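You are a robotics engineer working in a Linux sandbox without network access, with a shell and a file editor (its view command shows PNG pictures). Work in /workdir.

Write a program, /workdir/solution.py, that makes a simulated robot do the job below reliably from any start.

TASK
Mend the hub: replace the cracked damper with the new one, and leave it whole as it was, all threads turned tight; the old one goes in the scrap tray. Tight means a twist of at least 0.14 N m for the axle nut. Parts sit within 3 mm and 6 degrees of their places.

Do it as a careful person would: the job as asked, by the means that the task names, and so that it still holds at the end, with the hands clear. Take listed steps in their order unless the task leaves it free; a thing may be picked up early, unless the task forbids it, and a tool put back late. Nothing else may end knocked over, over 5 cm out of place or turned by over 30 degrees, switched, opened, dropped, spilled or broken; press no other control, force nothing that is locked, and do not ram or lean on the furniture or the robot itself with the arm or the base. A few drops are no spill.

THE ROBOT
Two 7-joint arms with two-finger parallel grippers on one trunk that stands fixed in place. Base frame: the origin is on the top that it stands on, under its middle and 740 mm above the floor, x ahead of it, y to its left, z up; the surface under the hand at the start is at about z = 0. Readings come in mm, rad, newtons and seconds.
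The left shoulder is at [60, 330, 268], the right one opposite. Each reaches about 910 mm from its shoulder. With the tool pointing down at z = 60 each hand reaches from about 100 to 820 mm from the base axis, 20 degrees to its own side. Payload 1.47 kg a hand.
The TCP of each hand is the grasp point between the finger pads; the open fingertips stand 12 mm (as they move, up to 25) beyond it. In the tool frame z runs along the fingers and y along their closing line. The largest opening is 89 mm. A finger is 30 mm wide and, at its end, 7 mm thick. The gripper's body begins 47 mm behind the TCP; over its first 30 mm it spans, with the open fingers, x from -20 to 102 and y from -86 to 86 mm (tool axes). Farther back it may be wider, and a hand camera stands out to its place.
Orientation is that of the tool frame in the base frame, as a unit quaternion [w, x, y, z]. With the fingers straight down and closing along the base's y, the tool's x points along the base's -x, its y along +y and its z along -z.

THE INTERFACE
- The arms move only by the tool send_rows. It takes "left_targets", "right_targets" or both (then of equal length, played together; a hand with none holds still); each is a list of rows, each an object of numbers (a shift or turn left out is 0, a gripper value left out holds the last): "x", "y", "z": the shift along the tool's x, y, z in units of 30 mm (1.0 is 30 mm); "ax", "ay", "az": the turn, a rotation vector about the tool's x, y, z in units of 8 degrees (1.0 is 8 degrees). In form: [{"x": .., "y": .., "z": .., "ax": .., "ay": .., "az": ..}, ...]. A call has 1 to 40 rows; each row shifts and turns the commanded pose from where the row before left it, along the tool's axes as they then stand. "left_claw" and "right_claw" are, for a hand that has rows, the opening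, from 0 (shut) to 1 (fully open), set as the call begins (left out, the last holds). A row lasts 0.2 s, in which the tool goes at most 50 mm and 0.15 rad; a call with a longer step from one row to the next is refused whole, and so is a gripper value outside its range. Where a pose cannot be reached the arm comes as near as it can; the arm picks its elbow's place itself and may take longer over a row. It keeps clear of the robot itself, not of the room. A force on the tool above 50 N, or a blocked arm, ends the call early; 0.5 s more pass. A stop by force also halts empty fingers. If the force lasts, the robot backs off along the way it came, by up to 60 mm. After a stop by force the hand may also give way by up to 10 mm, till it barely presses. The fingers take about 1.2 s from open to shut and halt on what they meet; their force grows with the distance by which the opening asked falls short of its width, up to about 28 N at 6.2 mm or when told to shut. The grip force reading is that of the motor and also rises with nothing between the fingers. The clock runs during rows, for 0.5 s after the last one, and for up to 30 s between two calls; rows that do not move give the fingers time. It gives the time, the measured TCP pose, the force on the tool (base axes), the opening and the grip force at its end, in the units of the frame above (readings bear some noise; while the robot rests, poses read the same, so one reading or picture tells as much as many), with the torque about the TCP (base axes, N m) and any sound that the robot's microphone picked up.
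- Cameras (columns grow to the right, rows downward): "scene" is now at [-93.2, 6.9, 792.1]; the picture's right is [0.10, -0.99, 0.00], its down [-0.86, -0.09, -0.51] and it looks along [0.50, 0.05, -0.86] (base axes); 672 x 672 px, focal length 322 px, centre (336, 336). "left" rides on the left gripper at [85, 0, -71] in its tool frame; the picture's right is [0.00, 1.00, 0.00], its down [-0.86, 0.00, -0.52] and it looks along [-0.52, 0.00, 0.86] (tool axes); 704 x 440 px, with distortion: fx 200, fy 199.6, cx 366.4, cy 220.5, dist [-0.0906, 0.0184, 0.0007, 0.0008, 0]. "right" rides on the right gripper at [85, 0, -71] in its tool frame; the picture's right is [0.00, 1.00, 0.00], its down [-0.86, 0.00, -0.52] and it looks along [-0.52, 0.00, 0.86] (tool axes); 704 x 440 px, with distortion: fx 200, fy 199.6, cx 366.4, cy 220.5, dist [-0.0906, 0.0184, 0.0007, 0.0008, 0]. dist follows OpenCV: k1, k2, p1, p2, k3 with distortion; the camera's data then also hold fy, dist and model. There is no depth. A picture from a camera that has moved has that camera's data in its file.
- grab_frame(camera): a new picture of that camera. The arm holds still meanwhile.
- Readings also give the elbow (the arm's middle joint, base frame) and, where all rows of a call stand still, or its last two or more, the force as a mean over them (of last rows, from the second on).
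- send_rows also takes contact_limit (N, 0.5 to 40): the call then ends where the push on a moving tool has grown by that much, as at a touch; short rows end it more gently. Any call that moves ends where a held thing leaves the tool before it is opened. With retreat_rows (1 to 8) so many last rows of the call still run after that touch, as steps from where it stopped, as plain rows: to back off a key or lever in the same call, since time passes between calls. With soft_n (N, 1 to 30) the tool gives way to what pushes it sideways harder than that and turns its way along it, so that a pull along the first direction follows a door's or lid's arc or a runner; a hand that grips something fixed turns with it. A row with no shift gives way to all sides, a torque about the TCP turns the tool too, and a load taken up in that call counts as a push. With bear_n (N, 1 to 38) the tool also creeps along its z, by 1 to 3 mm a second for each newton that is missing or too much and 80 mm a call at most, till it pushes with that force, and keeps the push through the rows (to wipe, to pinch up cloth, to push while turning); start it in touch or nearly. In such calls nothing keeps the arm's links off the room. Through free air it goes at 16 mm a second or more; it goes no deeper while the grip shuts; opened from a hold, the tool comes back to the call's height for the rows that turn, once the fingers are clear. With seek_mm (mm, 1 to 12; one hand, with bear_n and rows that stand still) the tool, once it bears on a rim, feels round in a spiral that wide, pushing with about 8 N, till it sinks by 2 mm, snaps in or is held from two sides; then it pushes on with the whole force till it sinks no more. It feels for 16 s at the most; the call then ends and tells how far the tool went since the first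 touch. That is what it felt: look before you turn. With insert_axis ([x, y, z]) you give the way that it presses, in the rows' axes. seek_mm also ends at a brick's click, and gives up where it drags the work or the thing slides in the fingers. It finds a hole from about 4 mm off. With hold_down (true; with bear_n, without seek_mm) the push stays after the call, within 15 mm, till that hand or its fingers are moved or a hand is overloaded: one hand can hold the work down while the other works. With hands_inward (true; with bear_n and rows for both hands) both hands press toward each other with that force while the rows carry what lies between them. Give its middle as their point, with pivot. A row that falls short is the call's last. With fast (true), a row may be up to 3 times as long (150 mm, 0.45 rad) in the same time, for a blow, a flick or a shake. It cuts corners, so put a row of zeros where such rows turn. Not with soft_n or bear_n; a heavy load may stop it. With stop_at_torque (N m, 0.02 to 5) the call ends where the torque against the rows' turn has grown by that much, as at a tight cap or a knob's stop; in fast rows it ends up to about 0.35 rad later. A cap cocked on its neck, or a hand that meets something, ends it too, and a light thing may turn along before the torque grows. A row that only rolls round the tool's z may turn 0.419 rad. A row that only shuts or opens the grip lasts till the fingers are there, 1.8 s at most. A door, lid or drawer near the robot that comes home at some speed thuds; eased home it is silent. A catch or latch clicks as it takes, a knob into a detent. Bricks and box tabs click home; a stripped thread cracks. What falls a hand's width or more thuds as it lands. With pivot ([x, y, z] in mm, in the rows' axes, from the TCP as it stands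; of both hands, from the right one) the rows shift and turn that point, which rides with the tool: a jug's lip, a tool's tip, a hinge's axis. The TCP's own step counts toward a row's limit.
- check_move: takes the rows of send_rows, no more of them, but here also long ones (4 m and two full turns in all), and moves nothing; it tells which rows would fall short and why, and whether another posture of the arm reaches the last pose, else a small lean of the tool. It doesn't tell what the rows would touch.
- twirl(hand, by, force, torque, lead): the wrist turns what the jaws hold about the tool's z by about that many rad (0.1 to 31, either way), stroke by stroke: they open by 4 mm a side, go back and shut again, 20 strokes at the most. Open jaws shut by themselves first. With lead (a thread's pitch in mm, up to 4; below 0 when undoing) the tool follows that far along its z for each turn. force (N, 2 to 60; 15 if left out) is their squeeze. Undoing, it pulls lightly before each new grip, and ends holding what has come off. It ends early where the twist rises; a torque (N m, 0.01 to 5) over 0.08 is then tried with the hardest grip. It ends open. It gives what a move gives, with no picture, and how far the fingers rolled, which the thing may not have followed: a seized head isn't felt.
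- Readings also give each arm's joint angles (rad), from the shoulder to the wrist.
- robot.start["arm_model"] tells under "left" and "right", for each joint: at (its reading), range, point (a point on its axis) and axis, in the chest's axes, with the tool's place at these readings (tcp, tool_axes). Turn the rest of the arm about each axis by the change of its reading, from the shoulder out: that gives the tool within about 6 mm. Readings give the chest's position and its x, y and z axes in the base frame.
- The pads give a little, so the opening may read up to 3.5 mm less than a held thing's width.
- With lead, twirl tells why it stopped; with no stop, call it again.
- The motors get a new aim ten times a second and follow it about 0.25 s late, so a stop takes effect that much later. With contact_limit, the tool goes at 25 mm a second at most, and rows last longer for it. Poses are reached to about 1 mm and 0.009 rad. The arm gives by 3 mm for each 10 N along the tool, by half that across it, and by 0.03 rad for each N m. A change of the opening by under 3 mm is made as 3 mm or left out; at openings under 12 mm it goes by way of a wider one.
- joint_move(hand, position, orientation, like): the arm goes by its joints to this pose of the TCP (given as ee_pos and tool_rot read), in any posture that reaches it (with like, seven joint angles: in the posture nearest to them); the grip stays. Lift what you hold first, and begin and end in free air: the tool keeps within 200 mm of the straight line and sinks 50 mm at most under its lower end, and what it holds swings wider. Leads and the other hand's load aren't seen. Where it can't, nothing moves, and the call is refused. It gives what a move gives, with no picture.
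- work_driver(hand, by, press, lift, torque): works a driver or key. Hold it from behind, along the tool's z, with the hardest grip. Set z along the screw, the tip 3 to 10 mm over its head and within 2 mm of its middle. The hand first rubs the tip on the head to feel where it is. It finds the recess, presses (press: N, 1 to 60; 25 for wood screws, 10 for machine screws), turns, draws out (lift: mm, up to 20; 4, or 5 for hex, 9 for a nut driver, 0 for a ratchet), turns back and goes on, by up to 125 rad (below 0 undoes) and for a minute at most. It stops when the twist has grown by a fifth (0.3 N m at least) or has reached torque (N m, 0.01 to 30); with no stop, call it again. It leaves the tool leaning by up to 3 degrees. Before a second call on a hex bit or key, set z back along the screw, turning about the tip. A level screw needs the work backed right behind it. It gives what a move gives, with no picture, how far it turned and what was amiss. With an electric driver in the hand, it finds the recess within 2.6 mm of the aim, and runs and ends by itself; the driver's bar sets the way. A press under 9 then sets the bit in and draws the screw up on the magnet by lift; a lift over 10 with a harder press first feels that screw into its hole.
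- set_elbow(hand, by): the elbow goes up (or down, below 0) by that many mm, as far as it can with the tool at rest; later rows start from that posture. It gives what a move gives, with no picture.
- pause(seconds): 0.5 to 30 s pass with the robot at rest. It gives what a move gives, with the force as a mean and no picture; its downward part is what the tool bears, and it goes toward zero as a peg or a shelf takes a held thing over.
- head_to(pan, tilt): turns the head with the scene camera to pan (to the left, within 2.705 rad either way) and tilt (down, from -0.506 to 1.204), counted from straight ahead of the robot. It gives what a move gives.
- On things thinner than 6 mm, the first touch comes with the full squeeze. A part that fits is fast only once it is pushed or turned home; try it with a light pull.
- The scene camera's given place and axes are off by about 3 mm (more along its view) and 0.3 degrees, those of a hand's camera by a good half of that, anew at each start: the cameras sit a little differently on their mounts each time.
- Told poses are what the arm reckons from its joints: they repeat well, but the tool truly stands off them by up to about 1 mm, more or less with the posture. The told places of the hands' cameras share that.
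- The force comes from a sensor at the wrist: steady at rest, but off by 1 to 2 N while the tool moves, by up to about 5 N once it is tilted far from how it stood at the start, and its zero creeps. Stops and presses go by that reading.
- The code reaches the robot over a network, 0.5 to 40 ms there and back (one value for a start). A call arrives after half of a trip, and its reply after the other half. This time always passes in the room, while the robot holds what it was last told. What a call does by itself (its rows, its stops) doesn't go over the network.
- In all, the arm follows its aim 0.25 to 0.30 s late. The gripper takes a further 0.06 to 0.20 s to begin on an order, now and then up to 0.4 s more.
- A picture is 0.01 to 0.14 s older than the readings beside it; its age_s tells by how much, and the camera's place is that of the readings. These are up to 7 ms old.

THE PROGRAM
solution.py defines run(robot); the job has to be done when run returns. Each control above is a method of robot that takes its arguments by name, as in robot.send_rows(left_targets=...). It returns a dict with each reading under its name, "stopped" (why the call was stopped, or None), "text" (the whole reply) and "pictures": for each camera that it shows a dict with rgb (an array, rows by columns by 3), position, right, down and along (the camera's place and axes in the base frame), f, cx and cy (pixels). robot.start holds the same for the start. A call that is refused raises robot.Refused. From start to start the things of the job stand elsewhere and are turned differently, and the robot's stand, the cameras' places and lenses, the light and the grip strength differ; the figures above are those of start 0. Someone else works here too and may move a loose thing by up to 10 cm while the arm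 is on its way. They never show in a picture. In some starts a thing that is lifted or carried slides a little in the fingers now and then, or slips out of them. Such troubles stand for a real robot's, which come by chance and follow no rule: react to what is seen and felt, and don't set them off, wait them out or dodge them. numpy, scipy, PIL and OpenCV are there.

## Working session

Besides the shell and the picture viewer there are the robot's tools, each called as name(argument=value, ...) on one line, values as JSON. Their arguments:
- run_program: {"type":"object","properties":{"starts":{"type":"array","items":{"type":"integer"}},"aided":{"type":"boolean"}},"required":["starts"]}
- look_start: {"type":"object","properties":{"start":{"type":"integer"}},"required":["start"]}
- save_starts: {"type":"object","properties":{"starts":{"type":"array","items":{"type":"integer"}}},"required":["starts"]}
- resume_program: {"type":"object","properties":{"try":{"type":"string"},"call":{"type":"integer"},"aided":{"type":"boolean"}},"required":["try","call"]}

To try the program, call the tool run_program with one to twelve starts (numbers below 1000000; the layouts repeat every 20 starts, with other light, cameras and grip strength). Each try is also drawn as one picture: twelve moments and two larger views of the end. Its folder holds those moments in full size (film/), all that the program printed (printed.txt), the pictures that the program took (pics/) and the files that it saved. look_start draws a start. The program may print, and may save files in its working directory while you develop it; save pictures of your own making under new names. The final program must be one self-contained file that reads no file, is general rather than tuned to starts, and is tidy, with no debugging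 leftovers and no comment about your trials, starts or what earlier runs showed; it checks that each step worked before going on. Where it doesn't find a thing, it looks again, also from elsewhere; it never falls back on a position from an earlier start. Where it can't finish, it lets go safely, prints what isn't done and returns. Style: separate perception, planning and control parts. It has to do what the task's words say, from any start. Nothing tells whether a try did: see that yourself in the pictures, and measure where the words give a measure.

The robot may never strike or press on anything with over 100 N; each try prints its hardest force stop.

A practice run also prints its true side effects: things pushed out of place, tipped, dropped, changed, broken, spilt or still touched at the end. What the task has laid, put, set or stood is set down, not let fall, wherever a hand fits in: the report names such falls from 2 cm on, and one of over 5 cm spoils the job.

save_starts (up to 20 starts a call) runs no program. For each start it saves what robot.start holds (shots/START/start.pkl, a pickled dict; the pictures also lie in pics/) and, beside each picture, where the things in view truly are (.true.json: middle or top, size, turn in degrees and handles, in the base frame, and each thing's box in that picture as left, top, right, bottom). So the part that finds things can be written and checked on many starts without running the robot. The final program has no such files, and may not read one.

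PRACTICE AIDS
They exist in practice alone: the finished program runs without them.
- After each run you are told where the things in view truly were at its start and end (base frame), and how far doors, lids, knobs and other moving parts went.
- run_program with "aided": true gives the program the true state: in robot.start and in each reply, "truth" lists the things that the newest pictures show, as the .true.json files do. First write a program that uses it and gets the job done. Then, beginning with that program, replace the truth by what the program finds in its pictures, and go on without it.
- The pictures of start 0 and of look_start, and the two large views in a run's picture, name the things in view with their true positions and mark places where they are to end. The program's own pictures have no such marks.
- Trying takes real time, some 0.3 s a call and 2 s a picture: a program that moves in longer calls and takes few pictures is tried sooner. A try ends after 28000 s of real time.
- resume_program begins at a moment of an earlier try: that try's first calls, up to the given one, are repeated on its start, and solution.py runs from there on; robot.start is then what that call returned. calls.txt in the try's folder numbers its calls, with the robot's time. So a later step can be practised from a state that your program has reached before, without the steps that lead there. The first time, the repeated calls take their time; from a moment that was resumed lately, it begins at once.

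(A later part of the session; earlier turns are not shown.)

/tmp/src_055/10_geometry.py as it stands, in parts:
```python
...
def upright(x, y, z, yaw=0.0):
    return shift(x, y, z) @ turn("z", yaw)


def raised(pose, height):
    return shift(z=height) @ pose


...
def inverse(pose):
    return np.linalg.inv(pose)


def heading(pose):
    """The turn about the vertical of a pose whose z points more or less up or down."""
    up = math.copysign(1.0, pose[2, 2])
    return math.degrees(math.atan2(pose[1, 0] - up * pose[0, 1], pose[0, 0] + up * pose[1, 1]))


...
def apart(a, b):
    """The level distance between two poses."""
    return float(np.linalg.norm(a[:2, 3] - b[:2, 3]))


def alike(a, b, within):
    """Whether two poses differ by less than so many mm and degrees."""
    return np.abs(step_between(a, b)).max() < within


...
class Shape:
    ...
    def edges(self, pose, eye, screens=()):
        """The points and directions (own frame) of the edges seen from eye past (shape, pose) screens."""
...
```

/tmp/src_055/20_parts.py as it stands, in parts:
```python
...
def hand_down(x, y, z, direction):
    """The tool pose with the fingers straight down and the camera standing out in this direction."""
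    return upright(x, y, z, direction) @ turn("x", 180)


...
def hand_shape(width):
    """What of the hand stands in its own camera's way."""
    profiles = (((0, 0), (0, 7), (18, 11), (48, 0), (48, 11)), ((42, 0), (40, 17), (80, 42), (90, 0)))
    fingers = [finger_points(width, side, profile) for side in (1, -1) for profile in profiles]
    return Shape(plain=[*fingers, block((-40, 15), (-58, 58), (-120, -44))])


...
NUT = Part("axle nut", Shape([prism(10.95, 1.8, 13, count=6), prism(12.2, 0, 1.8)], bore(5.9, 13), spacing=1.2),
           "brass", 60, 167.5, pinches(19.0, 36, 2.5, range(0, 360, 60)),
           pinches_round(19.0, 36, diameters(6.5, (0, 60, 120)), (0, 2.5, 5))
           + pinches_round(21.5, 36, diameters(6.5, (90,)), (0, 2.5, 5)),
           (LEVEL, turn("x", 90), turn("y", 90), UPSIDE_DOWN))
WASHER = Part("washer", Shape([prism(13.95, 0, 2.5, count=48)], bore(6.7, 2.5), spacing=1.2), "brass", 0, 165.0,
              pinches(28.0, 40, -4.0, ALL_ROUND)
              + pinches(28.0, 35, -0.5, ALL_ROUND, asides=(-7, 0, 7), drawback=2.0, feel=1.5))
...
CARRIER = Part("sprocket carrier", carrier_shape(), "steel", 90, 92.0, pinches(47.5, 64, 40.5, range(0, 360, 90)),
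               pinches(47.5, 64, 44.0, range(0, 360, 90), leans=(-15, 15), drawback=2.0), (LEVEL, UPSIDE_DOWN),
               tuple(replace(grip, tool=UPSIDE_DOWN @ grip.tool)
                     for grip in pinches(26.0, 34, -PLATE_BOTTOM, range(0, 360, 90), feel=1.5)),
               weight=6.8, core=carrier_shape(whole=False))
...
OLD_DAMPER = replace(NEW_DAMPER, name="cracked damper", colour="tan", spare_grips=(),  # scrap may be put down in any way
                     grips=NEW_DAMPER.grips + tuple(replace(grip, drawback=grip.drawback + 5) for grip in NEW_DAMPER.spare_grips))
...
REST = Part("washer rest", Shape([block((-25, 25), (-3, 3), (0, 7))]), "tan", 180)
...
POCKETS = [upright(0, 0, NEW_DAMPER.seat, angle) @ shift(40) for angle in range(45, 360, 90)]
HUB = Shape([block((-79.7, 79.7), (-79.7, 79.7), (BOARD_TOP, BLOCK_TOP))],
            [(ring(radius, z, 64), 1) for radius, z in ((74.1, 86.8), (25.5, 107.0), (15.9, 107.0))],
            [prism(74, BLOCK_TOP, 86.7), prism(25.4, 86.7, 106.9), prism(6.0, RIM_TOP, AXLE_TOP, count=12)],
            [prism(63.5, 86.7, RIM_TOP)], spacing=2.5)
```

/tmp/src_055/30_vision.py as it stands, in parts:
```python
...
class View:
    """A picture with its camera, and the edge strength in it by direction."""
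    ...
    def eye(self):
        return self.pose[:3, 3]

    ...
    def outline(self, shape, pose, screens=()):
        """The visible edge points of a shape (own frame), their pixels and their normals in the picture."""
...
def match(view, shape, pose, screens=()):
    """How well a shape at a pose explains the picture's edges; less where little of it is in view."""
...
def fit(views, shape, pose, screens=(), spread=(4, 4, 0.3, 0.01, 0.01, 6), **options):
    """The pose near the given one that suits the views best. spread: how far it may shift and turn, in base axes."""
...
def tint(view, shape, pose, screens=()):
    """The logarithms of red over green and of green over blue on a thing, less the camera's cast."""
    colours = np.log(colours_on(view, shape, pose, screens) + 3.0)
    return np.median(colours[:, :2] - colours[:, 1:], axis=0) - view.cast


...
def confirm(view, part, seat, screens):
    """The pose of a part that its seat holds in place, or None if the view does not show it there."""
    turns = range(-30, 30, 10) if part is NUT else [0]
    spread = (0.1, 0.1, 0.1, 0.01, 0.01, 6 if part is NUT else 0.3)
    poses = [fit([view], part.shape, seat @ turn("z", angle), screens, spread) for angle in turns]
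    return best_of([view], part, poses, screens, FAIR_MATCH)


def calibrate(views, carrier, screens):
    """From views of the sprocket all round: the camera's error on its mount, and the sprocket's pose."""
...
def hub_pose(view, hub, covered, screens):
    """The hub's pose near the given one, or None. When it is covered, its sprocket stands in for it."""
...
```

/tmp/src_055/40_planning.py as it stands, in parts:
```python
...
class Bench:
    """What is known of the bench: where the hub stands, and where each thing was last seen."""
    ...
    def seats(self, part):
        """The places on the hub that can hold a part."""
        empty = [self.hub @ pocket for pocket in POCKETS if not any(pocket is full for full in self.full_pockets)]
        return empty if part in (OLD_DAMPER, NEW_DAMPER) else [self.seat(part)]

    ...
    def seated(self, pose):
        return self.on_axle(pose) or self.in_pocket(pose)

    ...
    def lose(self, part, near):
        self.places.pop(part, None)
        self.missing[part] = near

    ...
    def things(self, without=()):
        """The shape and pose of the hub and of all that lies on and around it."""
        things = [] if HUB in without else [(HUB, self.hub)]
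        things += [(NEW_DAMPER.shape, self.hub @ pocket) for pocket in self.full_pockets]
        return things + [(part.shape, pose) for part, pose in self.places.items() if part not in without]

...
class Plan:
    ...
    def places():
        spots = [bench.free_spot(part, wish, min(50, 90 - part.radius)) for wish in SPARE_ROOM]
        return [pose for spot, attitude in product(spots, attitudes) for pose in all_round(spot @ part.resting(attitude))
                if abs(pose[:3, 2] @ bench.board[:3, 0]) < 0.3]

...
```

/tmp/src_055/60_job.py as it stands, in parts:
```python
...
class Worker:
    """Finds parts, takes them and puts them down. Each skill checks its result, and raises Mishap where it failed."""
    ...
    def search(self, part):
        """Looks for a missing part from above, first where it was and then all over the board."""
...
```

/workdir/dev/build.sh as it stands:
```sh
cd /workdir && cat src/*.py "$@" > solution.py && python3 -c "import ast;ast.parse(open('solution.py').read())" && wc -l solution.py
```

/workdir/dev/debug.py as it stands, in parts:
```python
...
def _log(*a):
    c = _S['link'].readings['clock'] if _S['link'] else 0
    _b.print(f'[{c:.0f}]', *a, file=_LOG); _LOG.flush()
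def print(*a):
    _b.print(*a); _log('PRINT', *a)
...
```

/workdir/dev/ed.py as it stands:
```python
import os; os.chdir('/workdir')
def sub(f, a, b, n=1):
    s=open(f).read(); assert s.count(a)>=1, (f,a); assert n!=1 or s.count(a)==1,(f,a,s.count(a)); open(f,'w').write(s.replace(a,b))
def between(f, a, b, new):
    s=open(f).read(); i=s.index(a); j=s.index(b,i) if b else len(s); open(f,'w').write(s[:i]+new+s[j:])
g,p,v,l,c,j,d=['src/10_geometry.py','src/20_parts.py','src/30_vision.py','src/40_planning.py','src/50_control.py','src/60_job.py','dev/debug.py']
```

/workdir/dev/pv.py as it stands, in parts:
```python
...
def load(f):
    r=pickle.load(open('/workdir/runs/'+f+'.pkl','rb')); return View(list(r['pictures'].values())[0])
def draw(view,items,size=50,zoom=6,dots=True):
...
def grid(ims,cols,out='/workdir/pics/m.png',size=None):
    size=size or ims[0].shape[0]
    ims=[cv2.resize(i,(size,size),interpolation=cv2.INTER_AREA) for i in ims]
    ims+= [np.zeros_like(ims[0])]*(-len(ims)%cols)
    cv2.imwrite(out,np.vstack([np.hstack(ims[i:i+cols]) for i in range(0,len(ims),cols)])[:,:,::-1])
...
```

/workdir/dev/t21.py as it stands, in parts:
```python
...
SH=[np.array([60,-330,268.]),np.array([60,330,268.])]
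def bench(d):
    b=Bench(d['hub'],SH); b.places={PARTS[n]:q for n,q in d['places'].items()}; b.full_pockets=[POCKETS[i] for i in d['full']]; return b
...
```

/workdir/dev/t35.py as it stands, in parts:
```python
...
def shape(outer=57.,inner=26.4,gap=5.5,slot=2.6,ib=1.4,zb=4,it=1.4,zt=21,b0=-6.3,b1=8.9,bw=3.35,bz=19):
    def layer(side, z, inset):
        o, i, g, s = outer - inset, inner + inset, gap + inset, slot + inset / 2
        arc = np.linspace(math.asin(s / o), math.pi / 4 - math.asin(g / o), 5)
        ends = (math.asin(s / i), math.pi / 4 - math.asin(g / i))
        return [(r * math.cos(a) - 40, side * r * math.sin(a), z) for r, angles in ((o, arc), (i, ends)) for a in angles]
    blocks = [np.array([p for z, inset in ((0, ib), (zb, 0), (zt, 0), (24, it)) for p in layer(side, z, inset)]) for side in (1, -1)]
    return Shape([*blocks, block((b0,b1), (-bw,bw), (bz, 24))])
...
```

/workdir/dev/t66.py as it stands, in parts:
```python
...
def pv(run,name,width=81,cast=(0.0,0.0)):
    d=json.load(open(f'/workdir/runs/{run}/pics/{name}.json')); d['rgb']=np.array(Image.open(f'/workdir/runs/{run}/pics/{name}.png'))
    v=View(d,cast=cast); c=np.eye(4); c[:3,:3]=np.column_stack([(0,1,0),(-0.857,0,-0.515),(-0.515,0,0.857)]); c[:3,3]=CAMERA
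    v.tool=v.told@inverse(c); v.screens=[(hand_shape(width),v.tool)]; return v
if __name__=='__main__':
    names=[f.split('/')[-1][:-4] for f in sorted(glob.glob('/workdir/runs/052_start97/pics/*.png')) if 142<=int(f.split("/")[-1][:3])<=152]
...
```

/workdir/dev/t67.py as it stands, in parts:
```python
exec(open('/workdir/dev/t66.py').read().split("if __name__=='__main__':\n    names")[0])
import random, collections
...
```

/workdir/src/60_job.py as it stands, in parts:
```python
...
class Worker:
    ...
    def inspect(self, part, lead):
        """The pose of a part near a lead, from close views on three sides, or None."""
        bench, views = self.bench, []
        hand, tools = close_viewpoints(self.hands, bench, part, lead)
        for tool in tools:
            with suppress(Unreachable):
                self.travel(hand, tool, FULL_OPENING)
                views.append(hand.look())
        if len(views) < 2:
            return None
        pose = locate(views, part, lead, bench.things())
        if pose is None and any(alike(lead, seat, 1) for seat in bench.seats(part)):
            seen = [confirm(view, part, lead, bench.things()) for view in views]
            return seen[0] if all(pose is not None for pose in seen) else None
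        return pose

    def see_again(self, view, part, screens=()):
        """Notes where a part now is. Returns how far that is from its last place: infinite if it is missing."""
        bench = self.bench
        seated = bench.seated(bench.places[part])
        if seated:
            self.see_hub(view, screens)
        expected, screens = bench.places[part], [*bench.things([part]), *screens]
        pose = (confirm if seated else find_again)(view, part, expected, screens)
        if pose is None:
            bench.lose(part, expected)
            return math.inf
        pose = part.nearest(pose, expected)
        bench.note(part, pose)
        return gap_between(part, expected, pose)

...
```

```bash
cd /workdir; cat > dev/t71.py <<'EOF'
exec(open('/workdir/dev/t66.py').read().split("if __n"+"ame__")[0])
def pvc(run,name,width,cal):
    d=json.load(open(f'/workdir/runs/{run}/pics/{name}.json')); d['rgb']=np.array(Image.open(f'/workdir/runs/{run}/pics/{name}.png'))
    t=pv(run,name,width).tool; v=View(d,np.eye(4),cal[0],[(hand_shape(width),t)],cal[1]); v.tool=t; return v
def calib(run,names,car):
    vs=[pv(run,n,89) for n in names]; b=Bench(raised(car,-92),SH); scr=b.things([CARRIER])
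    mount,seen=calibrate(vs,car,scr)
    return mount,np.median([tint(v,CARRIER.shape,seen,scr) for v in vs],axis=0),seen
if __name__=='__main__':
    run='055_start117'
    cal=calib(run,[n+'_right' for n in ('020','023','025','028','030')],upright(284,-155,92)); print(ps(cal[2]),cal[1])
    hub=upright(*cal[2][:2,3],0,heading(cal[2]))
    b=Bench(hub,SH); b.places={REST:b.places[REST]}; b.full_pockets=[POCKETS[i] for i in (0,1,3)]
    ims=[]
    for f in sorted(glob.glob(f'runs/{run}/pics/*_right.png')):
        n=f.split('/')[-1][:3]
        if not 119<=int(n)<=253: continue
        v=pvc(run,n+'_right',81 if n in ('122','251','253') else 89,cal)
        if apart(v.tool,hub@POCKETS[2])>30 and n!='119': continue
        h=hub_pose(v,hub,False,b.things([HUB])); b.hub=hub if h is None else h
        seat=b.hub@POCKETS[2]; scr=b.things(); p=fit([v],OLD_DAMPER.shape,seat,scr,(0.1,0.1,0.1,0.01,0.01,0.3))
        print(n,ps(v.tool),h is not None and ps(h),round(match(v,OLD_DAMPER.shape,p,scr),2),tint(v,OLD_DAMPER.shape,p,scr).sum().round(2),confirm(v,OLD_DAMPER,seat,scr) is not None, len(v.outline(OLD_DAMPER.shape,p,scr)[0]),len(OLD_DAMPER.shape.edges(p,v.eye)[0]))
        ims+=[draw(v,[(OLD_DAMPER.shape,p,scr)],size=60,zoom=3,dots=d) for d in (False,True)]
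    grid(ims[:24],6,size=220)
EOF
python dev/t71.py
```

```text
(283.7,-155.7,92.0 h-0.1 t0.0) [0.12 0.16]
119 (282.5,-242.6,227.5 h90.0 t180.0) (284.2,-155.8,0.0 h0.0 t0.0) 0.76 0.21 True 190 360
122 (246.1,-195.6,168.7 h45.0 t180.0) (283.9,-156.1,0.0 h0.2 t0.0) 0.29 0.35 False 108 306
244 (253.7,-187.2,171.3 h29.8 t180.0) (283.5,-156.2,0.0 h0.2 t0.0) 0.53 0.36 True 118 304
246 (253.8,-186.8,172.6 h-90.1 t180.0) (283.7,-156.0,0.0 h0.0 t0.0) 0.59 0.35 True 194 283
248 (254.0,-187.3,172.1 h179.9 t180.0) (283.5,-156.1,0.0 h-0.3 t0.0) 0.45 0.3 True 194 288
251 (243.9,-195.6,168.7 h45.8 t180.0) (283.5,-156.2,0.0 h0.1 t0.0) 0.38 0.36 True 109 306
253 (244.5,-194.8,161.3 h45.8 t180.0) (283.8,-155.8,0.0 h0.2 t0.0) 0.4 0.34 True 85 310
```

View /workdir/pics/m.png

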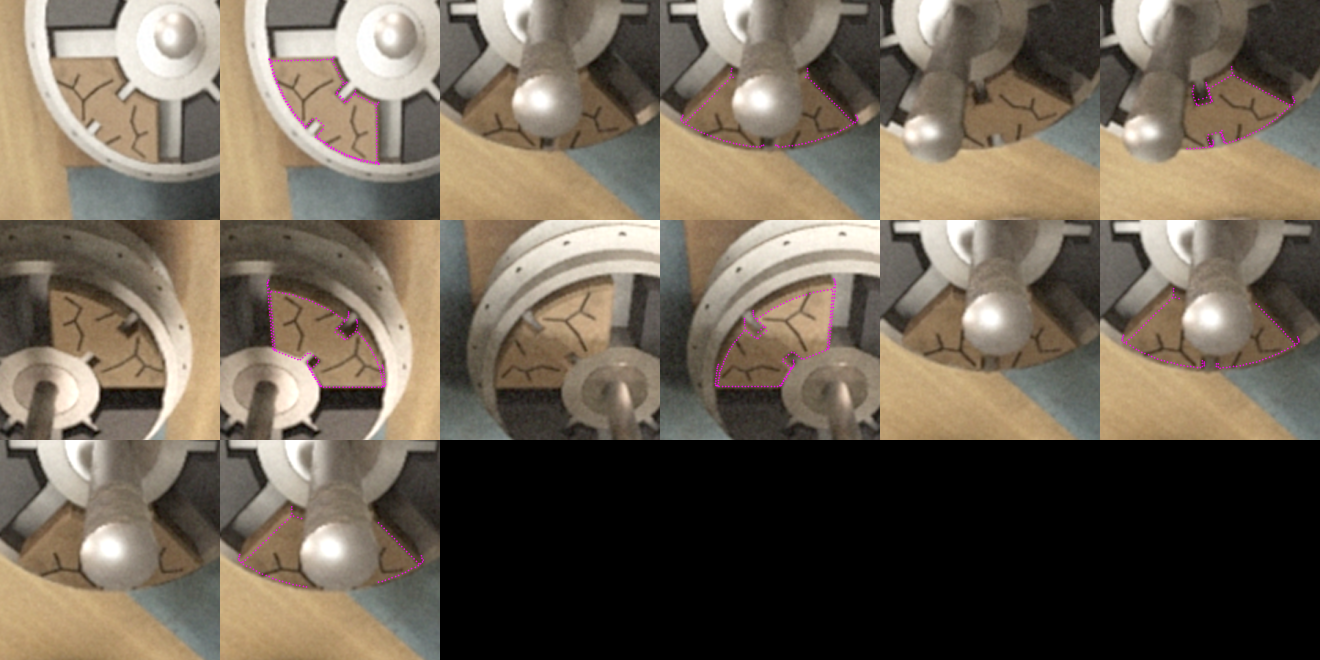

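```bash
cd /workdir; cat > dev/t72.py <<'EOF'
exec(open('/workdir/dev/t71.py').read().split("if __n"+"ame__=='__main__':\n    run=")[0])
run='055_start117'
for f in sorted(glob.glob(f'runs/{run}/pics/*.png')):
    n=f.split('/')[-1][:-4]
    if 119<=int(n[:3])<=253: print(n,ps(pv(run,n).tool))
EOF
python dev/t72.py | paste - - 
```

```text
119_right (282.5,-242.6,227.5 h90.0 t180.0)	122_right (246.1,-195.6,168.7 h45.0 t180.0)
124_right (220.0,-205.4,226.0 h29.9 t180.0)	127_right (273.4,-301.5,226.4 h120.2 t180.0)
130_right (233.6,-80.1,226.3 h59.6 t180.0)	132_right (413.8,-266.9,226.5 h-0.2 t180.0)
135_right (418.9,-66.3,226.3 h30.0 t180.0)	137_right (217.2,-485.5,225.9 h30.0 t180.0)
140_left (220.7,176.1,225.7 h-29.9 t180.0)	145_right (417.7,-445.6,226.1 h-30.2 t180.0)
148_left (419.1,176.0,226.8 h-30.2 t180.0)	150_left (503.2,-11.1,93.0 h-1.9 t180.0)
154_right (482.0,-32.9,224.9 h29.8 t180.0)	156_right (418.7,-68.3,225.4 h29.7 t180.0)
160_left (418.4,175.2,225.6 h-30.1 t180.0)	164_right (412.5,-267.5,225.9 h0.1 t180.0)
166_right (233.9,-80.7,226.0 h59.8 t180.0)	169_left (218.1,176.4,224.5 h-30.4 t180.0)
173_right (273.2,-301.0,226.5 h120.0 t180.0)	175_right (418.9,-446.6,225.9 h-30.1 t180.0)
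177_right (218.0,-486.9,226.4 h30.2 t180.0)	180_right (503.0,12.7,224.3 h120.2 t180.0)
182_right (361.0,-208.5,132.2 h-0.1 t180.0)	184_right (361.4,-208.8,131.4 h120.1 t180.0)
187_right (361.5,-207.9,132.2 h-120.1 t180.0)	189_right (361.8,-181.8,145.4 h29.9 t180.0)
191_right (362.3,-182.0,145.0 h-90.0 t180.0)	193_right (362.2,-182.2,146.1 h120.0 t180.0)
196_right (479.7,-31.4,226.4 h29.9 t180.0)	198_right (240.0,-139.6,217.6 h59.9 t180.0)
200_right (240.4,-139.0,217.9 h-60.0 t180.0)	202_right (240.8,-139.6,217.8 h-179.9 t180.0)
207_left (480.9,139.9,225.8 h-30.1 t180.0)	209_left (283.2,-129.3,228.4 h-60.0 t180.0)
212_left (283.3,-130.0,229.1 h179.8 t180.0)	214_left (282.9,-130.2,229.3 h59.6 t180.0)
217_right (371.5,-187.7,145.4 h30.0 t180.0)	219_right (371.0,-188.4,145.5 h149.9 t180.0)
221_right (371.6,-188.1,145.3 h-89.8 t180.0)	225_left (278.6,-147.4,218.5 h-120.3 t180.0)
227_left (277.1,-148.4,217.5 h-0.1 t180.0)	229_left (277.4,-148.3,218.1 h149.5 t180.0)
232_right (482.2,-266.9,226.0 h0.0 t180.0)	235_right (351.1,-233.6,140.3 h0.0 t180.0)
237_right (352.5,-233.5,139.6 h119.8 t180.0)	239_right (351.9,-232.9,139.6 h-120.2 t180.0)
241_right (268.7,-19.6,226.2 h59.9 t180.0)	244_right (253.7,-187.2,171.3 h29.8 t180.0)
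246_right (253.8,-186.8,172.6 h-90.1 t180.0)	248_right (254.0,-187.3,172.1 h179.9 t180.0)
251_right (243.9,-195.6,168.7 h45.8 t180.0)	253_right (244.5,-194.8,161.3 h45.8 t180.0)
```

```bash
cd /workdir; cat > dev/t73.py <<'EOF'
import glob,re,collections,numpy as np
D=collections.defaultdict(list)
for f in sorted(glob.glob('runs/0[3-5]*/log.txt')):
    for l in open(f):
        m=re.match(r'\[\d+\] confirm (.*) near \(([-\d.]+),([-\d.]+),([-\d.]+) .*?\) -> (None|\(.*?\)) m ([-\d.]+) tint \[(.*?)\]( TRUE ([-\d]+),([-\d]+),([-\d]+))?',l)
        if not m: continue
        there=None if not m[8] else np.linalg.norm(np.array([m[2],m[3],m[4]],float)-np.array([m[9],m[10],m[11]],float))<(12 if 'damper' in m[1] else 3)
        D[m[1],there,m[5]!='None'].append(float(m[6]))
for k in sorted(D,key=str):
    v=np.array(D[k]); print(k,len(v),np.percentile(v,[0,2,10,50,90,100]).round(2))
EOF
python dev/t73.py; cut -c1-100 runs/055_start113/calls.txt | sed -n 1,240p | awk '{printf "%s %s %s| ", $1,$2,substr($4,1,6); if (NR%12==0) print ""}'
```

```text
('axle nut', None, True) 181 [0.33 0.39 0.44 0.52 0.62 0.68]
('axle nut', np.False_, False) 6 [-0.09 -0.09 -0.07  0.02  0.15  0.16]
('axle nut', np.True_, False) 1 [0.13 0.13 0.13 0.13 0.13 0.13]
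('axle nut', np.True_, True) 162 [0.36 0.38 0.43 0.51 0.61 0.66]
('collar', None, True) 98 [0.45 0.51 0.53 0.61 0.69 0.75]
('collar', np.True_, True) 85 [0.4  0.43 0.53 0.61 0.68 0.73]
('cracked damper', None, True) 66 [0.37 0.39 0.43 0.5  0.58 0.63]
('cracked damper', np.True_, False) 4 [-0.13 -0.13 -0.13 -0.11  0.13  0.23]
('cracked damper', np.True_, True) 46 [0.43 0.43 0.44 0.5  0.56 0.61]
('new damper', None, True) 31 [0.48 0.48 0.55 0.59 0.67 0.7 ]
('new damper', np.True_, True) 23 [0.42 0.43 0.49 0.58 0.65 0.69]
('sprocket carrier', None, True) 96 [0.62 0.62 0.65 0.69 0.71 0.72]
('sprocket carrier', np.False_, False) 3 [-0.04 -0.04 -0.03  0.01  0.01  0.01]
('sprocket carrier', np.True_, True) 110 [0.5  0.58 0.63 0.67 0.7  0.73]
('washer', None, True) 98 [0.54 0.58 0.61 0.67 0.73 0.81]
('washer', np.False_, False) 4 [-0.19 -0.18 -0.14  0.05  0.15  0.17]
('washer', np.True_, True) 84 [0.49 0.54 0.61 0.67 0.74 0.82]
1 0.1 grab_f| 2 4.2 set_el| 3 9.6 send_r| 4 13.4 send_r| 5 13.4 grab_f| 6 16.9 send_r| 7 16.9 grab_f| 8 20.3 send_r| 9 20.4 grab_f| 10 23.8 send_r| 11 23.8 grab_f| 12 27.2 send_r| 
13 27.2 grab_f| 14 36.4 send_r| 15 38.5 send_r| 16 38.6 grab_f| 17 42.0 send_r| 18 42.0 grab_f| 19 45.5 send_r| 20 45.5 grab_f| 21 48.9 send_r| 22 48.9 grab_f| 23 52.3 send_r| 24 52.4 grab_f| 
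25 61.9 send_r| 26 64.5 send_r| 27 64.5 grab_f| 28 76.4 send_r| 29 76.4 grab_f| 30 90.8 send_r| 31 93.7 send_r| 32 93.7 grab_f| 33 95.2 send_r| 34 95.3 grab_f| 35 97.7 send_r| 36 152.9 twirl| 
37 154.1 send_r| 38 159.4 send_r| 39 214.9 twirl| 40 215.8 send_r| 41 219.6 send_r| 42 274.4 twirl| 43 275.4 send_r| 44 281.5 send_r| 45 291.4 twirl| 46 292.7 send_r| 47 293.6 set_el| 48 302.2 send_r| 
49 305.1 send_r| 50 305.1 grab_f| 51 306.0 send_r| 52 307.8 send_r| 53 309.1 send_r| 54 310.4 send_r| 55 310.4 grab_f| 56 314.6 send_r| 57 314.6 grab_f| 58 315.4 send_r| 59 315.4 grab_f| 60 317.6 send_r| 
61 319.0 send_r| 62 320.3 send_r| 63 321.5 set_el| 64 326.0 send_r| 65 326.0 grab_f| 66 327.2 send_r| 67 330.2 send_r| 68 331.4 send_r| 69 332.5 send_r| 70 332.5 grab_f| 71 334.4 set_el| 72 338.0 send_r| 
73 338.0 grab_f| 74 338.8 send_r| 75 338.9 grab_f| 76 341.1 send_r| 77 342.4 send_r| 78 344.3 send_r| 79 347.9 send_r| 80 347.9 grab_f| 81 348.9 send_r| 82 350.6 send_r| 83 351.9 send_r| 84 353.1 send_r| 
85 353.1 grab_f| 86 356.0 send_r| 87 356.0 grab_f| 88 356.8 send_r| 89 356.8 grab_f| 90 359.1 send_r| 91 360.7 send_r| 92 363.9 send_r| 93 367.8 send_r| 94 367.8 grab_f| 95 369.0 send_r| 96 370.9 send_r| 
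97 372.4 send_r| 98 373.5 send_r| 99 373.5 grab_f| 100 377.6 send_r| 101 377.7 grab_f| 102 379.9 send_r| 103 379.9 grab_f| 104 380.7 send_r| 105 380.7 grab_f| 106 382.9 send_r| 107 384.5 send_r| 108 386.1 send_r| 
109 391.0 send_r| 110 391.0 grab_f| 111 392.4 send_r| 112 395.4 send_r| 113 396.6 send_r| 114 397.7 send_r| 115 397.7 grab_f| 116 403.4 send_r| 117 406.6 send_r| 118 406.6 grab_f| 119 407.7 send_r| 120 407.7 grab_f| 
121 410.3 send_r| 122 412.1 send_r| 123 414.0 send_r| 124 419.6 send_r| 125 419.6 grab_f| 126 420.8 send_r| 127 423.7 send_r| 128 424.8 send_r| 129 425.9 send_r| 130 425.9 grab_f| 131 431.2 send_r| 132 433.7 send_r| 
133 433.7 grab_f| 134 435.2 send_r| 135 435.2 grab_f| 136 438.4 send_r| 137 440.2 send_r| 138 441.4 send_r| 139 444.9 send_r| 140 444.9 grab_f| 141 446.1 send_r| 142 453.9 send_r| 143 455.0 send_r| 144 456.1 send_r| 
145 456.2 grab_f| 146 459.4 send_r| 147 459.4 grab_f| 148 460.2 send_r| 149 460.2 grab_f| 150 462.5 send_r| 151 464.0 send_r| 152 465.2 send_r| 153 468.5 send_r| 154 468.5 grab_f| 155 469.4 send_r| 156 470.9 send_r| 
157 475.2 send_r| 158 476.4 send_r| 159 477.5 send_r| 160 477.5 grab_f| 161 481.3 send_r| 162 481.3 grab_f| 163 482.1 send_r| 164 482.2 grab_f| 165 484.4 send_r| 166 485.8 send_r| 167 487.3 send_r| 168 491.8 send_r| 
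169 491.9 grab_f| 170 492.8 send_r| 171 495.4 send_r| 172 496.6 send_r| 173 497.7 send_r| 174 497.7 grab_f| 175 500.2 send_r| 176 500.2 grab_f| 177 501.1 send_r| 178 501.1 grab_f| 179 503.4 send_r| 180 504.7 send_r| 
181 505.8 send_r| 182 509.0 send_r| 183 509.0 grab_f| 184 510.1 send_r| 185 511.8 send_r| 186 529.3 send_r| 187 530.9 send_r| 188 532.0 send_r| 189 533.4 send_r| 190 533.4 grab_f| 191 535.8 send_r| 192 535.8 grab_f| 
193 541.5 send_r| 194 541.5 grab_f| 195 545.3 send_r| 196 545.4 grab_f| 197 552.0 send_r| 198 552.0 grab_f| 199 558.7 send_r| 200 558.7 grab_f| 201 559.6 send_r| 202 559.6 grab_f| 203 561.9 send_r| 204 572.8 twirl| 
205 573.9 send_r| 206 574.9 set_el| 207 581.4 send_r| 208 581.4 grab_f| 209 582.4 send_r| 210 584.4 send_r| 211 585.5 send_r| 212 586.6 send_r| 213 586.6 grab_f| 214 587.8 set_el| 215 588.8 send_r| 216 588.8 grab_f| 
217 589.7 send_r| 218 589.7 grab_f| 219 592.0 send_r| 220 644.0 twirl| 221 644.9 send_r| 222 647.0 send_r| 223 698.5 twirl| 224 699.5 send_r| 225 703.2 send_r| 226 741.6 twirl| 227 742.4 send_r| 228 743.5 send_r| 
229 744.6 send_r| 230 745.8 send_r| 231 745.8 grab_f| 232 749.4 send_r| 233 750.8 set_el| 234 753.8 send_r| 235 753.8 grab_f| 236 757.5 send_r| 237 758.5 send_r| 
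```

```bash
cd /workdir; cat > dev/t72.py <<'EOF'
exec(open('/workdir/dev/t71.py').read().split("if __n"+"ame__=='__main__':\n    run=")[0])
run='055_start113'; ims=[]
fs=sorted(glob.glob(f'runs/{run}/pics/*.png'))[-16:-2]
for f in fs:
    n=f.split('/')[-1][:-4]; v=pv(run,n); print(n,ps(v.tool), np.degrees(cv2.Rodrigues((inverse(hand_down(0,0,0,heading(v.tool)))@v.tool)[:3,:3])[0].ravel()))
    ims.append(draw(v,[(NUT.shape,upright(284,-155,175))],size=60,zoom=3,dots=False))
grid(ims[:12],4,size=300)
EOF
python dev/t72.py; cat runs/055_start113/printed.txt; ls runs/055_start113 runs/055_start113/film
```

```text
199_right (444.5,-196.8,85.5 h58.9 t180.0) [-0.12 -0.31 -0.  ]
201_right (444.8,-197.4,77.8 h59.4 t180.0) [ 0.22 -0.33  0.  ]
207_right (283.3,-153.3,228.2 h60.5 t180.0) [ 0.02 -0.1   0.  ]
214_right (284.9,-235.9,225.6 h90.2 t180.0) [-0.06  0.27  0.  ]
216_right (310.5,-136.0,226.3 h30.2 t180.0) [-0.09 -0.39 -0.  ]
219_right (284.3,-151.3,227.5 h30.2 t180.0) [-0.04 -0.24 -0.  ]
221_right (284.3,-151.6,226.9 h150.0 t180.0) [-0.23 -0.17 -0.  ]
223_right (285.1,-151.2,227.2 h-90.1 t180.0) [-0.15 -0.22 -0.  ]
225_right (284.7,-151.8,248.8 h1.3 t180.0) [ 0.11  0.01 -0.  ]
227_right (283.7,-151.0,240.7 h-2.7 t180.0) [ 0.18 -0.53  0.  ]
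234_right (284.2,-152.6,229.6 h31.1 t180.0) [ 0.12 -0.24  0.  ]
239_right (284.3,-153.5,247.8 h31.1 t180.0) [ 0.13 -0.26  0.  ]
242_right (284.8,-151.5,249.0 h28.0 t180.0) [ 0.13 -0.27  0.  ]
244_right (283.6,-150.9,241.0 h27.0 t180.0) [ 0.14 -0.3   0.  ]
Mishap: the right hand did not get to its goal: it fell short.
runs/055_start113:
calls.txt
film
film.png
pics
printed.txt
solution.py

runs/055_start113/film:
00_0s.png
01_24s.png
02_42s.png
03_76s.png
04_153s.png
05_291s.png
06_326s.png
07_385s.png
08_454s.png
09_542s.png
10_644s.png
11_758s.png
```

View /workdir/pics/m.png

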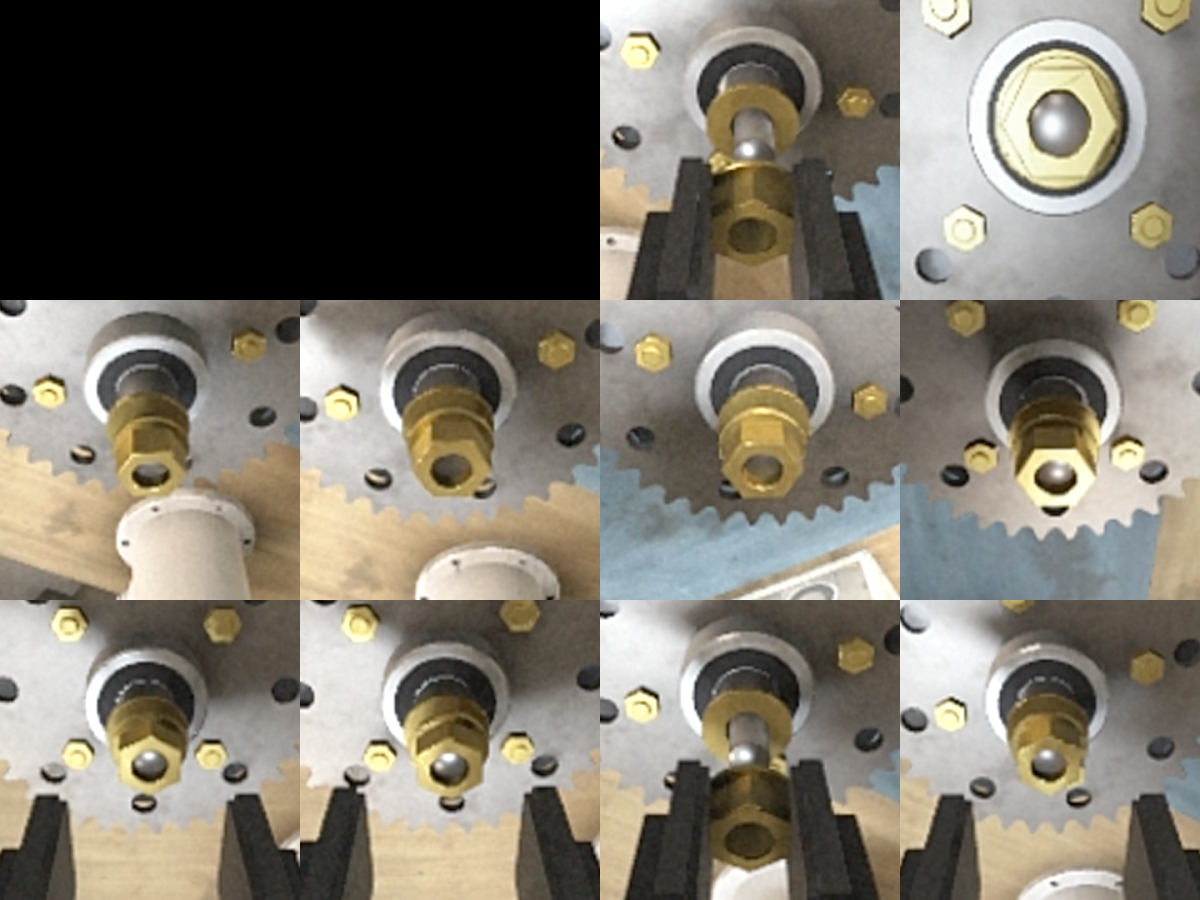

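```bash
cd /workdir; cat > solution.py <<'EOF'
def run(robot):
    def show(n, r):
        print(n, r['clock'], r['right_ee_pos'], r['right_tool_rot'], r['right_contact_force'], r['right_gripper_width'], r.get('stopped'), [l for l in r.get('text', '').split('\n') if 'since' in l or 'reach' in l])
    show('start', robot.start)
    for k in range(2):
        show('seek', robot.send_rows(right_targets=[{}] * 3, bear_n=8, seek_mm=3))
    show('open', robot.send_rows(right_targets=[{}], right_claw=36 / 89))
    show('back', robot.send_rows(right_targets=[{'z': -0.5}] * 3))
    show('still', robot.send_rows(right_targets=[{}] * 3))
EOF
```

```text
(no output)
```

resume_program(try="055_start113", call=185, aided=true)

```text
start 113: the program ran to its end; ended at 550 s after 5 calls; force stops 0; side effects: none; picture: runs/056_start113/film.png
truly, at the start (base frame, mm): damper middle [292.0, 67.0, 24.0], turned 124.0 degrees; sprocket carrier middle [284.0, -155.0, 119.0], turned -90.0 degrees; axle collar middle [284.0, -155.0, 156.0], turned -90.0 degrees; axle washer middle [284.0, -155.0, 166.0], turned -90.0 degrees; axle nut middle [284.0, -155.0, 174.0], turned -90.0 degrees; scrap tray top [372.0, 175.0, 16.0], turned -90.0 degrees; hub leaflet middle [617.0, -404.0, 133.0], turned -90.0 degrees; wheel hub middle [284.0, -155.0, 98.0], turned -90.0 degrees; hub board middle [352.0, -155.0, 10.0], turned -90.0 degrees; scrap tray middle [372.0, 175.0, 26.0], turned -90.0 degrees
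truly, at the end (base frame, mm): damper middle [256.0, -184.0, 100.0], turned -135.0 degrees; sprocket carrier middle [284.0, -154.0, 119.0], turned -89.0 degrees; axle collar middle [284.0, -154.0, 156.0], turned -81.0 degrees; axle washer middle [284.0, -155.0, 166.0], turned -89.0 degrees; axle nut middle [284.0, -155.0, 181.0], turned 61.0 degrees; cracked damper middle [375.0, 178.0, 28.0], turned -92.0 degrees; scrap tray top [372.0, 175.0, 16.0], turned -90.0 degrees; wheel hub middle [284.0, -155.0, 98.0], turned -90.0 degrees; hub board middle [352.0, -155.0, 10.0], turned -90.0 degrees; blue work t-shirt middle [318.0, 393.0, 43.0], its own corners (two of the hem, then the upper outer ends) [[434.0, 359.0, 2.0], [364.0, 501.0, 2.0], [314.0, 471.0, 9.0], [343.0, 351.0, 1.0]], the middle of its top edge [251.0, 497.0, 5.0], 12% lying open; yellow bullet plug middle [224.0, 616.0, 6.0], turned -180.0 degrees; green bullet plug middle [260.0, 646.0, 6.0], turned -180.0 degrees; scrap tray middle [372.0, 175.0, 26.0], turned -90.0 degrees; hub leaflet middle [617.0, -404.0, 133.0], turned -90.0 degrees
start 511.8 [284.0, -153.6, 208.9] [0.003, 0.86, 0.511, -0.003] [-0.3, -0.3, -0.5] 19.1 stopped in row 5 (right hand): the force on the tool changed by as much as was asked; the commanded pose now lies on the row's line, as far along as the tool got []
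seek 529.3 [284.5, -154.5, 201.8] [-0.006, 0.859, 0.511, 0.005] [-13.9, 10.0, 9.2] 19.1 None ['the right tool went since the first touch: [0.0, -0.6, -0.9]']
seek 546.0 [284.0, -155.6, 198.7] [0.01, 0.86, 0.51, 0.006] [-2.3, 2.0, 7.4] 18.7 None ['the right tool went since the first touch: [-0.7, -0.9, -3.0]']
open 547.6 [283.9, -155.5, 198.7] [0.009, 0.86, 0.51, 0.005] [-0.2, -0.6, 0.1] 35.9 None []
back 548.7 [282.3, -156.7, 239.9] [0.012, 0.86, 0.51, 0.003] [-0.1, -0.2, 0.0] 35.9 None []
still 549.8 [282.4, -156.6, 239.7] [0.013, 0.86, 0.51, 0.002] [-0.2, -0.4, 0.0] 35.9 None []
```

```bash
cd /workdir; cp /tmp/solution_055.py solution.py
```

```text
(no output)
```

```bash
cd /workdir; python - <<'EOF'
import glob,re
for f in sorted(glob.glob('runs/0*/log.txt')):
    L=open(f).read().split('\n')
    for i,l in enumerate(L):
        if ' locate ' in l and ' None ' in l and i+2<len(L) and ' confirm ' in L[i+1]:
            c=[x for x in L[i+1:i+4] if ' confirm ' in x]; ok=['-> None' not in x for x in c]
            print(f[5:17],ok,[re.search(r' m ([-\d.]+)',x)[1] for x in c],c[0].split('confirm ')[1].split('->')[0],c[0].split('TRUE')[-1][-30:] if 'TRUE' in c[0] else '')
EOF
```

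```text
040_start50/ [False, False, False] ['0.16', '-0.09', '-0.05'] axle nut near (234.6,-55.9,167.5 h-0.0 t0.0)   370,-34,12/19 h-53 t0
040_start62/ [False, False, False] ['-0.01', '0.11', '0.17'] washer near (284.6,-206.0,165.0 h0.8 t0.0)   325,-60,7/26 h-145 t90
040_start63/ [False, False, False] ['0.13', '0.03', '0.02'] axle nut near (233.6,-205.5,167.5 h-0.2 t0.0)   398,-399,12/22 h52 t90
040_start64/ [False, False, False] ['-0.10', '-0.12', '-0.13'] cracked damper near (207.6,-233.1,88.0 h-134.5 t0.0)   215,-238,87/117 h-60 t91
046_start22/ [False, False, False] ['-0.04', '0.01', '0.01'] sprocket carrier near (285.4,-204.8,92.0 h0.3 t0.0)   303,-240,50/149 h-114 t53
053_start97/ [True, True, True] ['0.42', '0.38', '0.43'] axle nut near (284.7,-155.1,167.5 h0.5 t0.0)   284,-155,167/174 h13 t0
```

```bash
cd /workdir; cat > /tmp/e.py <<'EOF'
exec(open('/workdir/dev/ed.py').read())
sub(j,'''            seen = [confirm(view, part, lead, bench.things()) for view in views]
            return seen[0] if all(pose is not None for pose in seen) else None
''','''            seen = [pose for view in views if (pose := confirm(view, part, lead, bench.things())) is not None]
            return seen[0] if len(seen) >= 2 else None
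''')
sub(j,'''        if pose is None:
            bench.lose(part, expected)
            return math.inf
''','''        if pose is None:
            bench.lose(part, expected)
            if seated:  # the closer search, which begins at its seat
                bench.disturbed.add(part)
            return math.inf
''')
EOF
python /tmp/e.py; python - <<'EOF'
exec(open('/workdir/dev/ed.py').read())
sub(j,'''        if pose is None and any(alike(lead, seat, 1) for seat in bench.seats(part)):
            seen = [pose for view in views if (pose := confirm(view, part, lead, bench.things())) is not None]
            return seen[0] if len(seen) >= 2 else None
''','''        if pose is None and any(alike(lead, seat, 1) for seat in bench.seats(part)):
            answers = [confirm(view, part, lead, bench.things()) for view in views]
            seen = [answer for answer in answers if answer is not None]
            return seen[0] if len(seen) >= 2 else None
''')
sub(j,'''            if seated:  # the closer search, which begins at its seat
                bench.disturbed.add(part)
''','''            if seated:  # then it is sought with close views, first on its seat
                bench.disturbed.add(part)
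''')
EOF
cat > /tmp/miss.py <<'EOF'

# ---- test: the first two hover looks miss each seated part
_see0 = Worker.see_again; _miss = {}
def _see(self, view, part, screens=()):
    global confirm
    if _S['step'] in (2, 3, 4, 5, 7) and self.bench.seated(self.bench.places[part]) and _miss.get(part.name, 0) < (2 if part in (OLD_DAMPER, WASHER) else 1):
        _miss[part.name] = _miss.get(part.name, 0) + 1
        c0 = confirm; confirm = lambda *a: None; _log('FORCED MISS', part.name)
        try: return _see0(self, view, part, screens)
        finally: confirm = c0
    return _see0(self, view, part, screens)
Worker.see_again = _see
EOF
sh dev/build.sh dev/debug.py /tmp/miss.py
```

```text
1956 solution.py
```

run_program(starts=[117,97,110,116], aided=true)

```text
start 117: the program ran to its end; ended at 938 s after 285 calls; force stops 0; side effects: none; picture: runs/057_start117/film.png
truly, at the start (base frame, mm): damper middle [306.0, 41.0, 24.0], turned -3.0 degrees; sprocket carrier middle [284.0, -155.0, 119.0], turned -90.0 degrees; axle collar middle [284.0, -155.0, 156.0], turned -90.0 degrees; axle washer middle [284.0, -155.0, 166.0], turned -90.0 degrees; axle nut middle [284.0, -155.0, 174.0], turned -90.0 degrees; scrap tray top [372.0, 175.0, 16.0], turned -90.0 degrees; wheel hub middle [284.0, -155.0, 98.0], turned -90.0 degrees; scrap tray middle [372.0, 175.0, 26.0], turned -90.0 degrees; hub board middle [352.0, -155.0, 10.0], turned -90.0 degrees
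truly, at the end (base frame, mm): damper middle [312.0, -127.0, 100.0], turned 45.0 degrees; damper middle [255.0, -127.0, 100.0], turned 136.0 degrees; sprocket carrier middle [285.0, -155.0, 119.0], turned -89.0 degrees; axle collar middle [283.0, -155.0, 156.0], turned -131.0 degrees; axle washer middle [285.0, -156.0, 166.0], turned -88.0 degrees; axle nut middle [284.0, -155.0, 174.0], turned 37.0 degrees; cracked damper middle [374.0, 175.0, 28.0], turned 90.0 degrees; scrap tray top [372.0, 175.0, 16.0], turned -90.0 degrees; blue work t-shirt middle [318.0, 393.0, 43.0], its own corners (two of the hem, then the upper outer ends) [[435.0, 359.0, 2.0], [365.0, 500.0, 2.0], [314.0, 471.0, 9.0], [343.0, 351.0, 1.0]], the middle of its top edge [251.0, 497.0, 5.0], 12% lying open; hub leaflet middle [621.0, -484.0, 133.0], turned -88.0 degrees; red bullet plug middle [152.0, 616.0, 6.0], turned 180.0 degrees; wheel hub middle [284.0, -155.0, 98.0], turned -90.0 degrees; scrap tray middle [372.0, 175.0, 26.0], turned -90.0 degrees; hub board middle [352.0, -155.0, 10.0], turned -90.0 degrees

start 97: the program ran to its end; ended at 946 s after 291 calls; force stops 0; side effects: none; picture: runs/057_start97/film.png
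truly, at the start (base frame, mm): damper middle [306.0, 41.0, 24.0], turned -3.0 degrees; sprocket carrier middle [284.0, -155.0, 119.0], turned -90.0 degrees; axle collar middle [284.0, -155.0, 156.0], turned -90.0 degrees; axle washer middle [284.0, -155.0, 166.0], turned -90.0 degrees; axle nut middle [284.0, -155.0, 174.0], turned -90.0 degrees; scrap tray top [372.0, 175.0, 16.0], turned -90.0 degrees; wheel hub middle [284.0, -155.0, 98.0], turned -90.0 degrees; hub board middle [352.0, -155.0, 10.0], turned -90.0 degrees; scrap tray middle [372.0, 175.0, 26.0], turned -90.0 degrees
truly, at the end (base frame, mm): damper middle [312.0, -127.0, 100.0], turned 45.0 degrees; damper middle [256.0, -127.0, 100.0], turned 135.0 degrees; sprocket carrier middle [285.0, -156.0, 119.0], turned -89.0 degrees; axle collar middle [284.0, -155.0, 156.0], turned -94.0 degrees; axle washer middle [285.0, -155.0, 166.0], turned -90.0 degrees; axle nut middle [284.0, -155.0, 174.0], turned 37.0 degrees; cracked damper middle [371.0, 172.0, 28.0], turned 91.0 degrees; scrap tray top [372.0, 175.0, 16.0], turned -90.0 degrees; blue work t-shirt middle [318.0, 393.0, 43.0], its own corners (two of the hem, then the upper outer ends) [[434.0, 359.0, 2.0], [364.0, 501.0, 2.0], [314.0, 471.0, 9.0], [343.0, 351.0, 1.0]], the middle of its top edge [251.0, 497.0, 5.0], 12% lying open; red bullet plug middle [152.0, 616.0, 6.0], turned -180.0 degrees; hub leaflet middle [621.0, -483.0, 133.0], turned -88.0 degrees; wheel hub middle [284.0, -155.0, 98.0], turned -90.0 degrees; scrap tray middle [372.0, 175.0, 26.0], turned -90.0 degrees; hub board middle [352.0, -155.0, 10.0], turned -90.0 degrees

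start 110: the program ran to its end; ended at 987 s after 293 calls; force stops 0; side effects: none; picture: runs/057_start110/film.png
truly, at the start (base frame, mm): damper middle [275.0, 111.0, 24.0], turned -131.0 degrees; damper middle [206.0, -27.0, 100.0], turned 135.0 degrees; sprocket carrier middle [234.0, -55.0, 119.0], turned -90.0 degrees; axle collar middle [234.0, -55.0, 156.0], turned -90.0 degrees; axle washer middle [234.0, -55.0, 166.0], turned -90.0 degrees; axle nut middle [234.0, -55.0, 174.0], turned -90.0 degrees; scrap tray top [322.0, 275.0, 16.0], turned -90.0 degrees; scrap tray middle [322.0, 275.0, 26.0], turned -90.0 degrees; wheel hub middle [234.0, -55.0, 98.0], turned -90.0 degrees; hub board middle [302.0, -55.0, 10.0], turned -90.0 degrees
truly, at the end (base frame, mm): damper middle [263.0, -83.0, 100.0], turned -44.0 degrees; damper middle [262.0, -27.0, 100.0], turned 45.0 degrees; damper middle [206.0, -27.0, 100.0], turned 135.0 degrees; sprocket carrier middle [235.0, -55.0, 119.0], turned -89.0 degrees; axle collar middle [234.0, -55.0, 156.0], turned -87.0 degrees; axle washer middle [234.0, -54.0, 166.0], turned -151.0 degrees; axle nut middle [234.0, -55.0, 174.0], turned 128.0 degrees; cracked damper middle [322.0, 277.0, 28.0], turned -90.0 degrees; scrap tray top [322.0, 275.0, 16.0], turned -90.0 degrees; blue work t-shirt middle [268.0, 493.0, 43.0], its own corners (two of the hem, then the upper outer ends) [[385.0, 459.0, 2.0], [315.0, 600.0, 2.0], [264.0, 571.0, 9.0], [293.0, 451.0, 1.0]], the middle of its top edge [201.0, 597.0, 5.0], 12% lying open; scrap tray middle [322.0, 275.0, 26.0], turned -90.0 degrees; hub leaflet middle [591.0, -361.0, 133.0], turned -90.0 degrees; yellow bullet plug middle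 [174.0, 716.0, 6.0], turned 180.0 degrees; green bullet plug middle [210.0, 746.0, 6.0], turned 180.0 degrees

start 116: the program ran to its end; ended at 948 s after 283 calls; force stops 0; side effects: none; picture: runs/057_start116/film.png
truly, at the start (base frame, mm): damper middle [344.0, -29.0, 24.0], turned -136.0 degrees; sprocket carrier middle [284.0, -205.0, 119.0], turned -90.0 degrees; axle collar middle [284.0, -205.0, 156.0], turned -90.0 degrees; axle washer middle [284.0, -205.0, 166.0], turned -90.0 degrees; axle nut middle [284.0, -205.0, 174.0], turned -90.0 degrees; scrap tray top [372.0, 125.0, 16.0], turned -90.0 degrees; hub leaflet middle [630.0, -529.0, 133.0], turned -86.0 degrees; scrap tray middle [372.0, 125.0, 26.0], turned -90.0 degrees; wheel hub middle [284.0, -205.0, 98.0], turned -90.0 degrees; hub board middle [352.0, -205.0, 10.0], turned -90.0 degrees
truly, at the end (base frame, mm): damper middle [312.0, -177.0, 100.0], turned 45.0 degrees; damper middle [255.0, -177.0, 100.0], turned 136.0 degrees; sprocket carrier middle [285.0, -206.0, 119.0], turned -89.0 degrees; axle collar middle [284.0, -206.0, 156.0], turned -137.0 degrees; axle washer middle [284.0, -206.0, 166.0], turned 108.0 degrees; axle nut middle [284.0, -205.0, 174.0], turned 63.0 degrees; cracked damper middle [374.0, 126.0, 28.0], turned 89.0 degrees; scrap tray top [372.0, 125.0, 16.0], turned -90.0 degrees; blue work t-shirt middle [318.0, 343.0, 43.0], its own corners (two of the hem, then the upper outer ends) [[435.0, 309.0, 2.0], [365.0, 450.0, 2.0], [314.0, 421.0, 9.0], [343.0, 301.0, 1.0]], the middle of its top edge [251.0, 447.0, 5.0], 12% lying open; red bullet plug middle [152.0, 566.0, 6.0], turned 180.0 degrees; wheel hub middle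 [284.0, -205.0, 98.0], turned -90.0 degrees; hub leaflet middle [630.0, -529.0, 133.0], turned -86.0 degrees; hub board middle [352.0, -205.0, 10.0], turned -90.0 degrees
```

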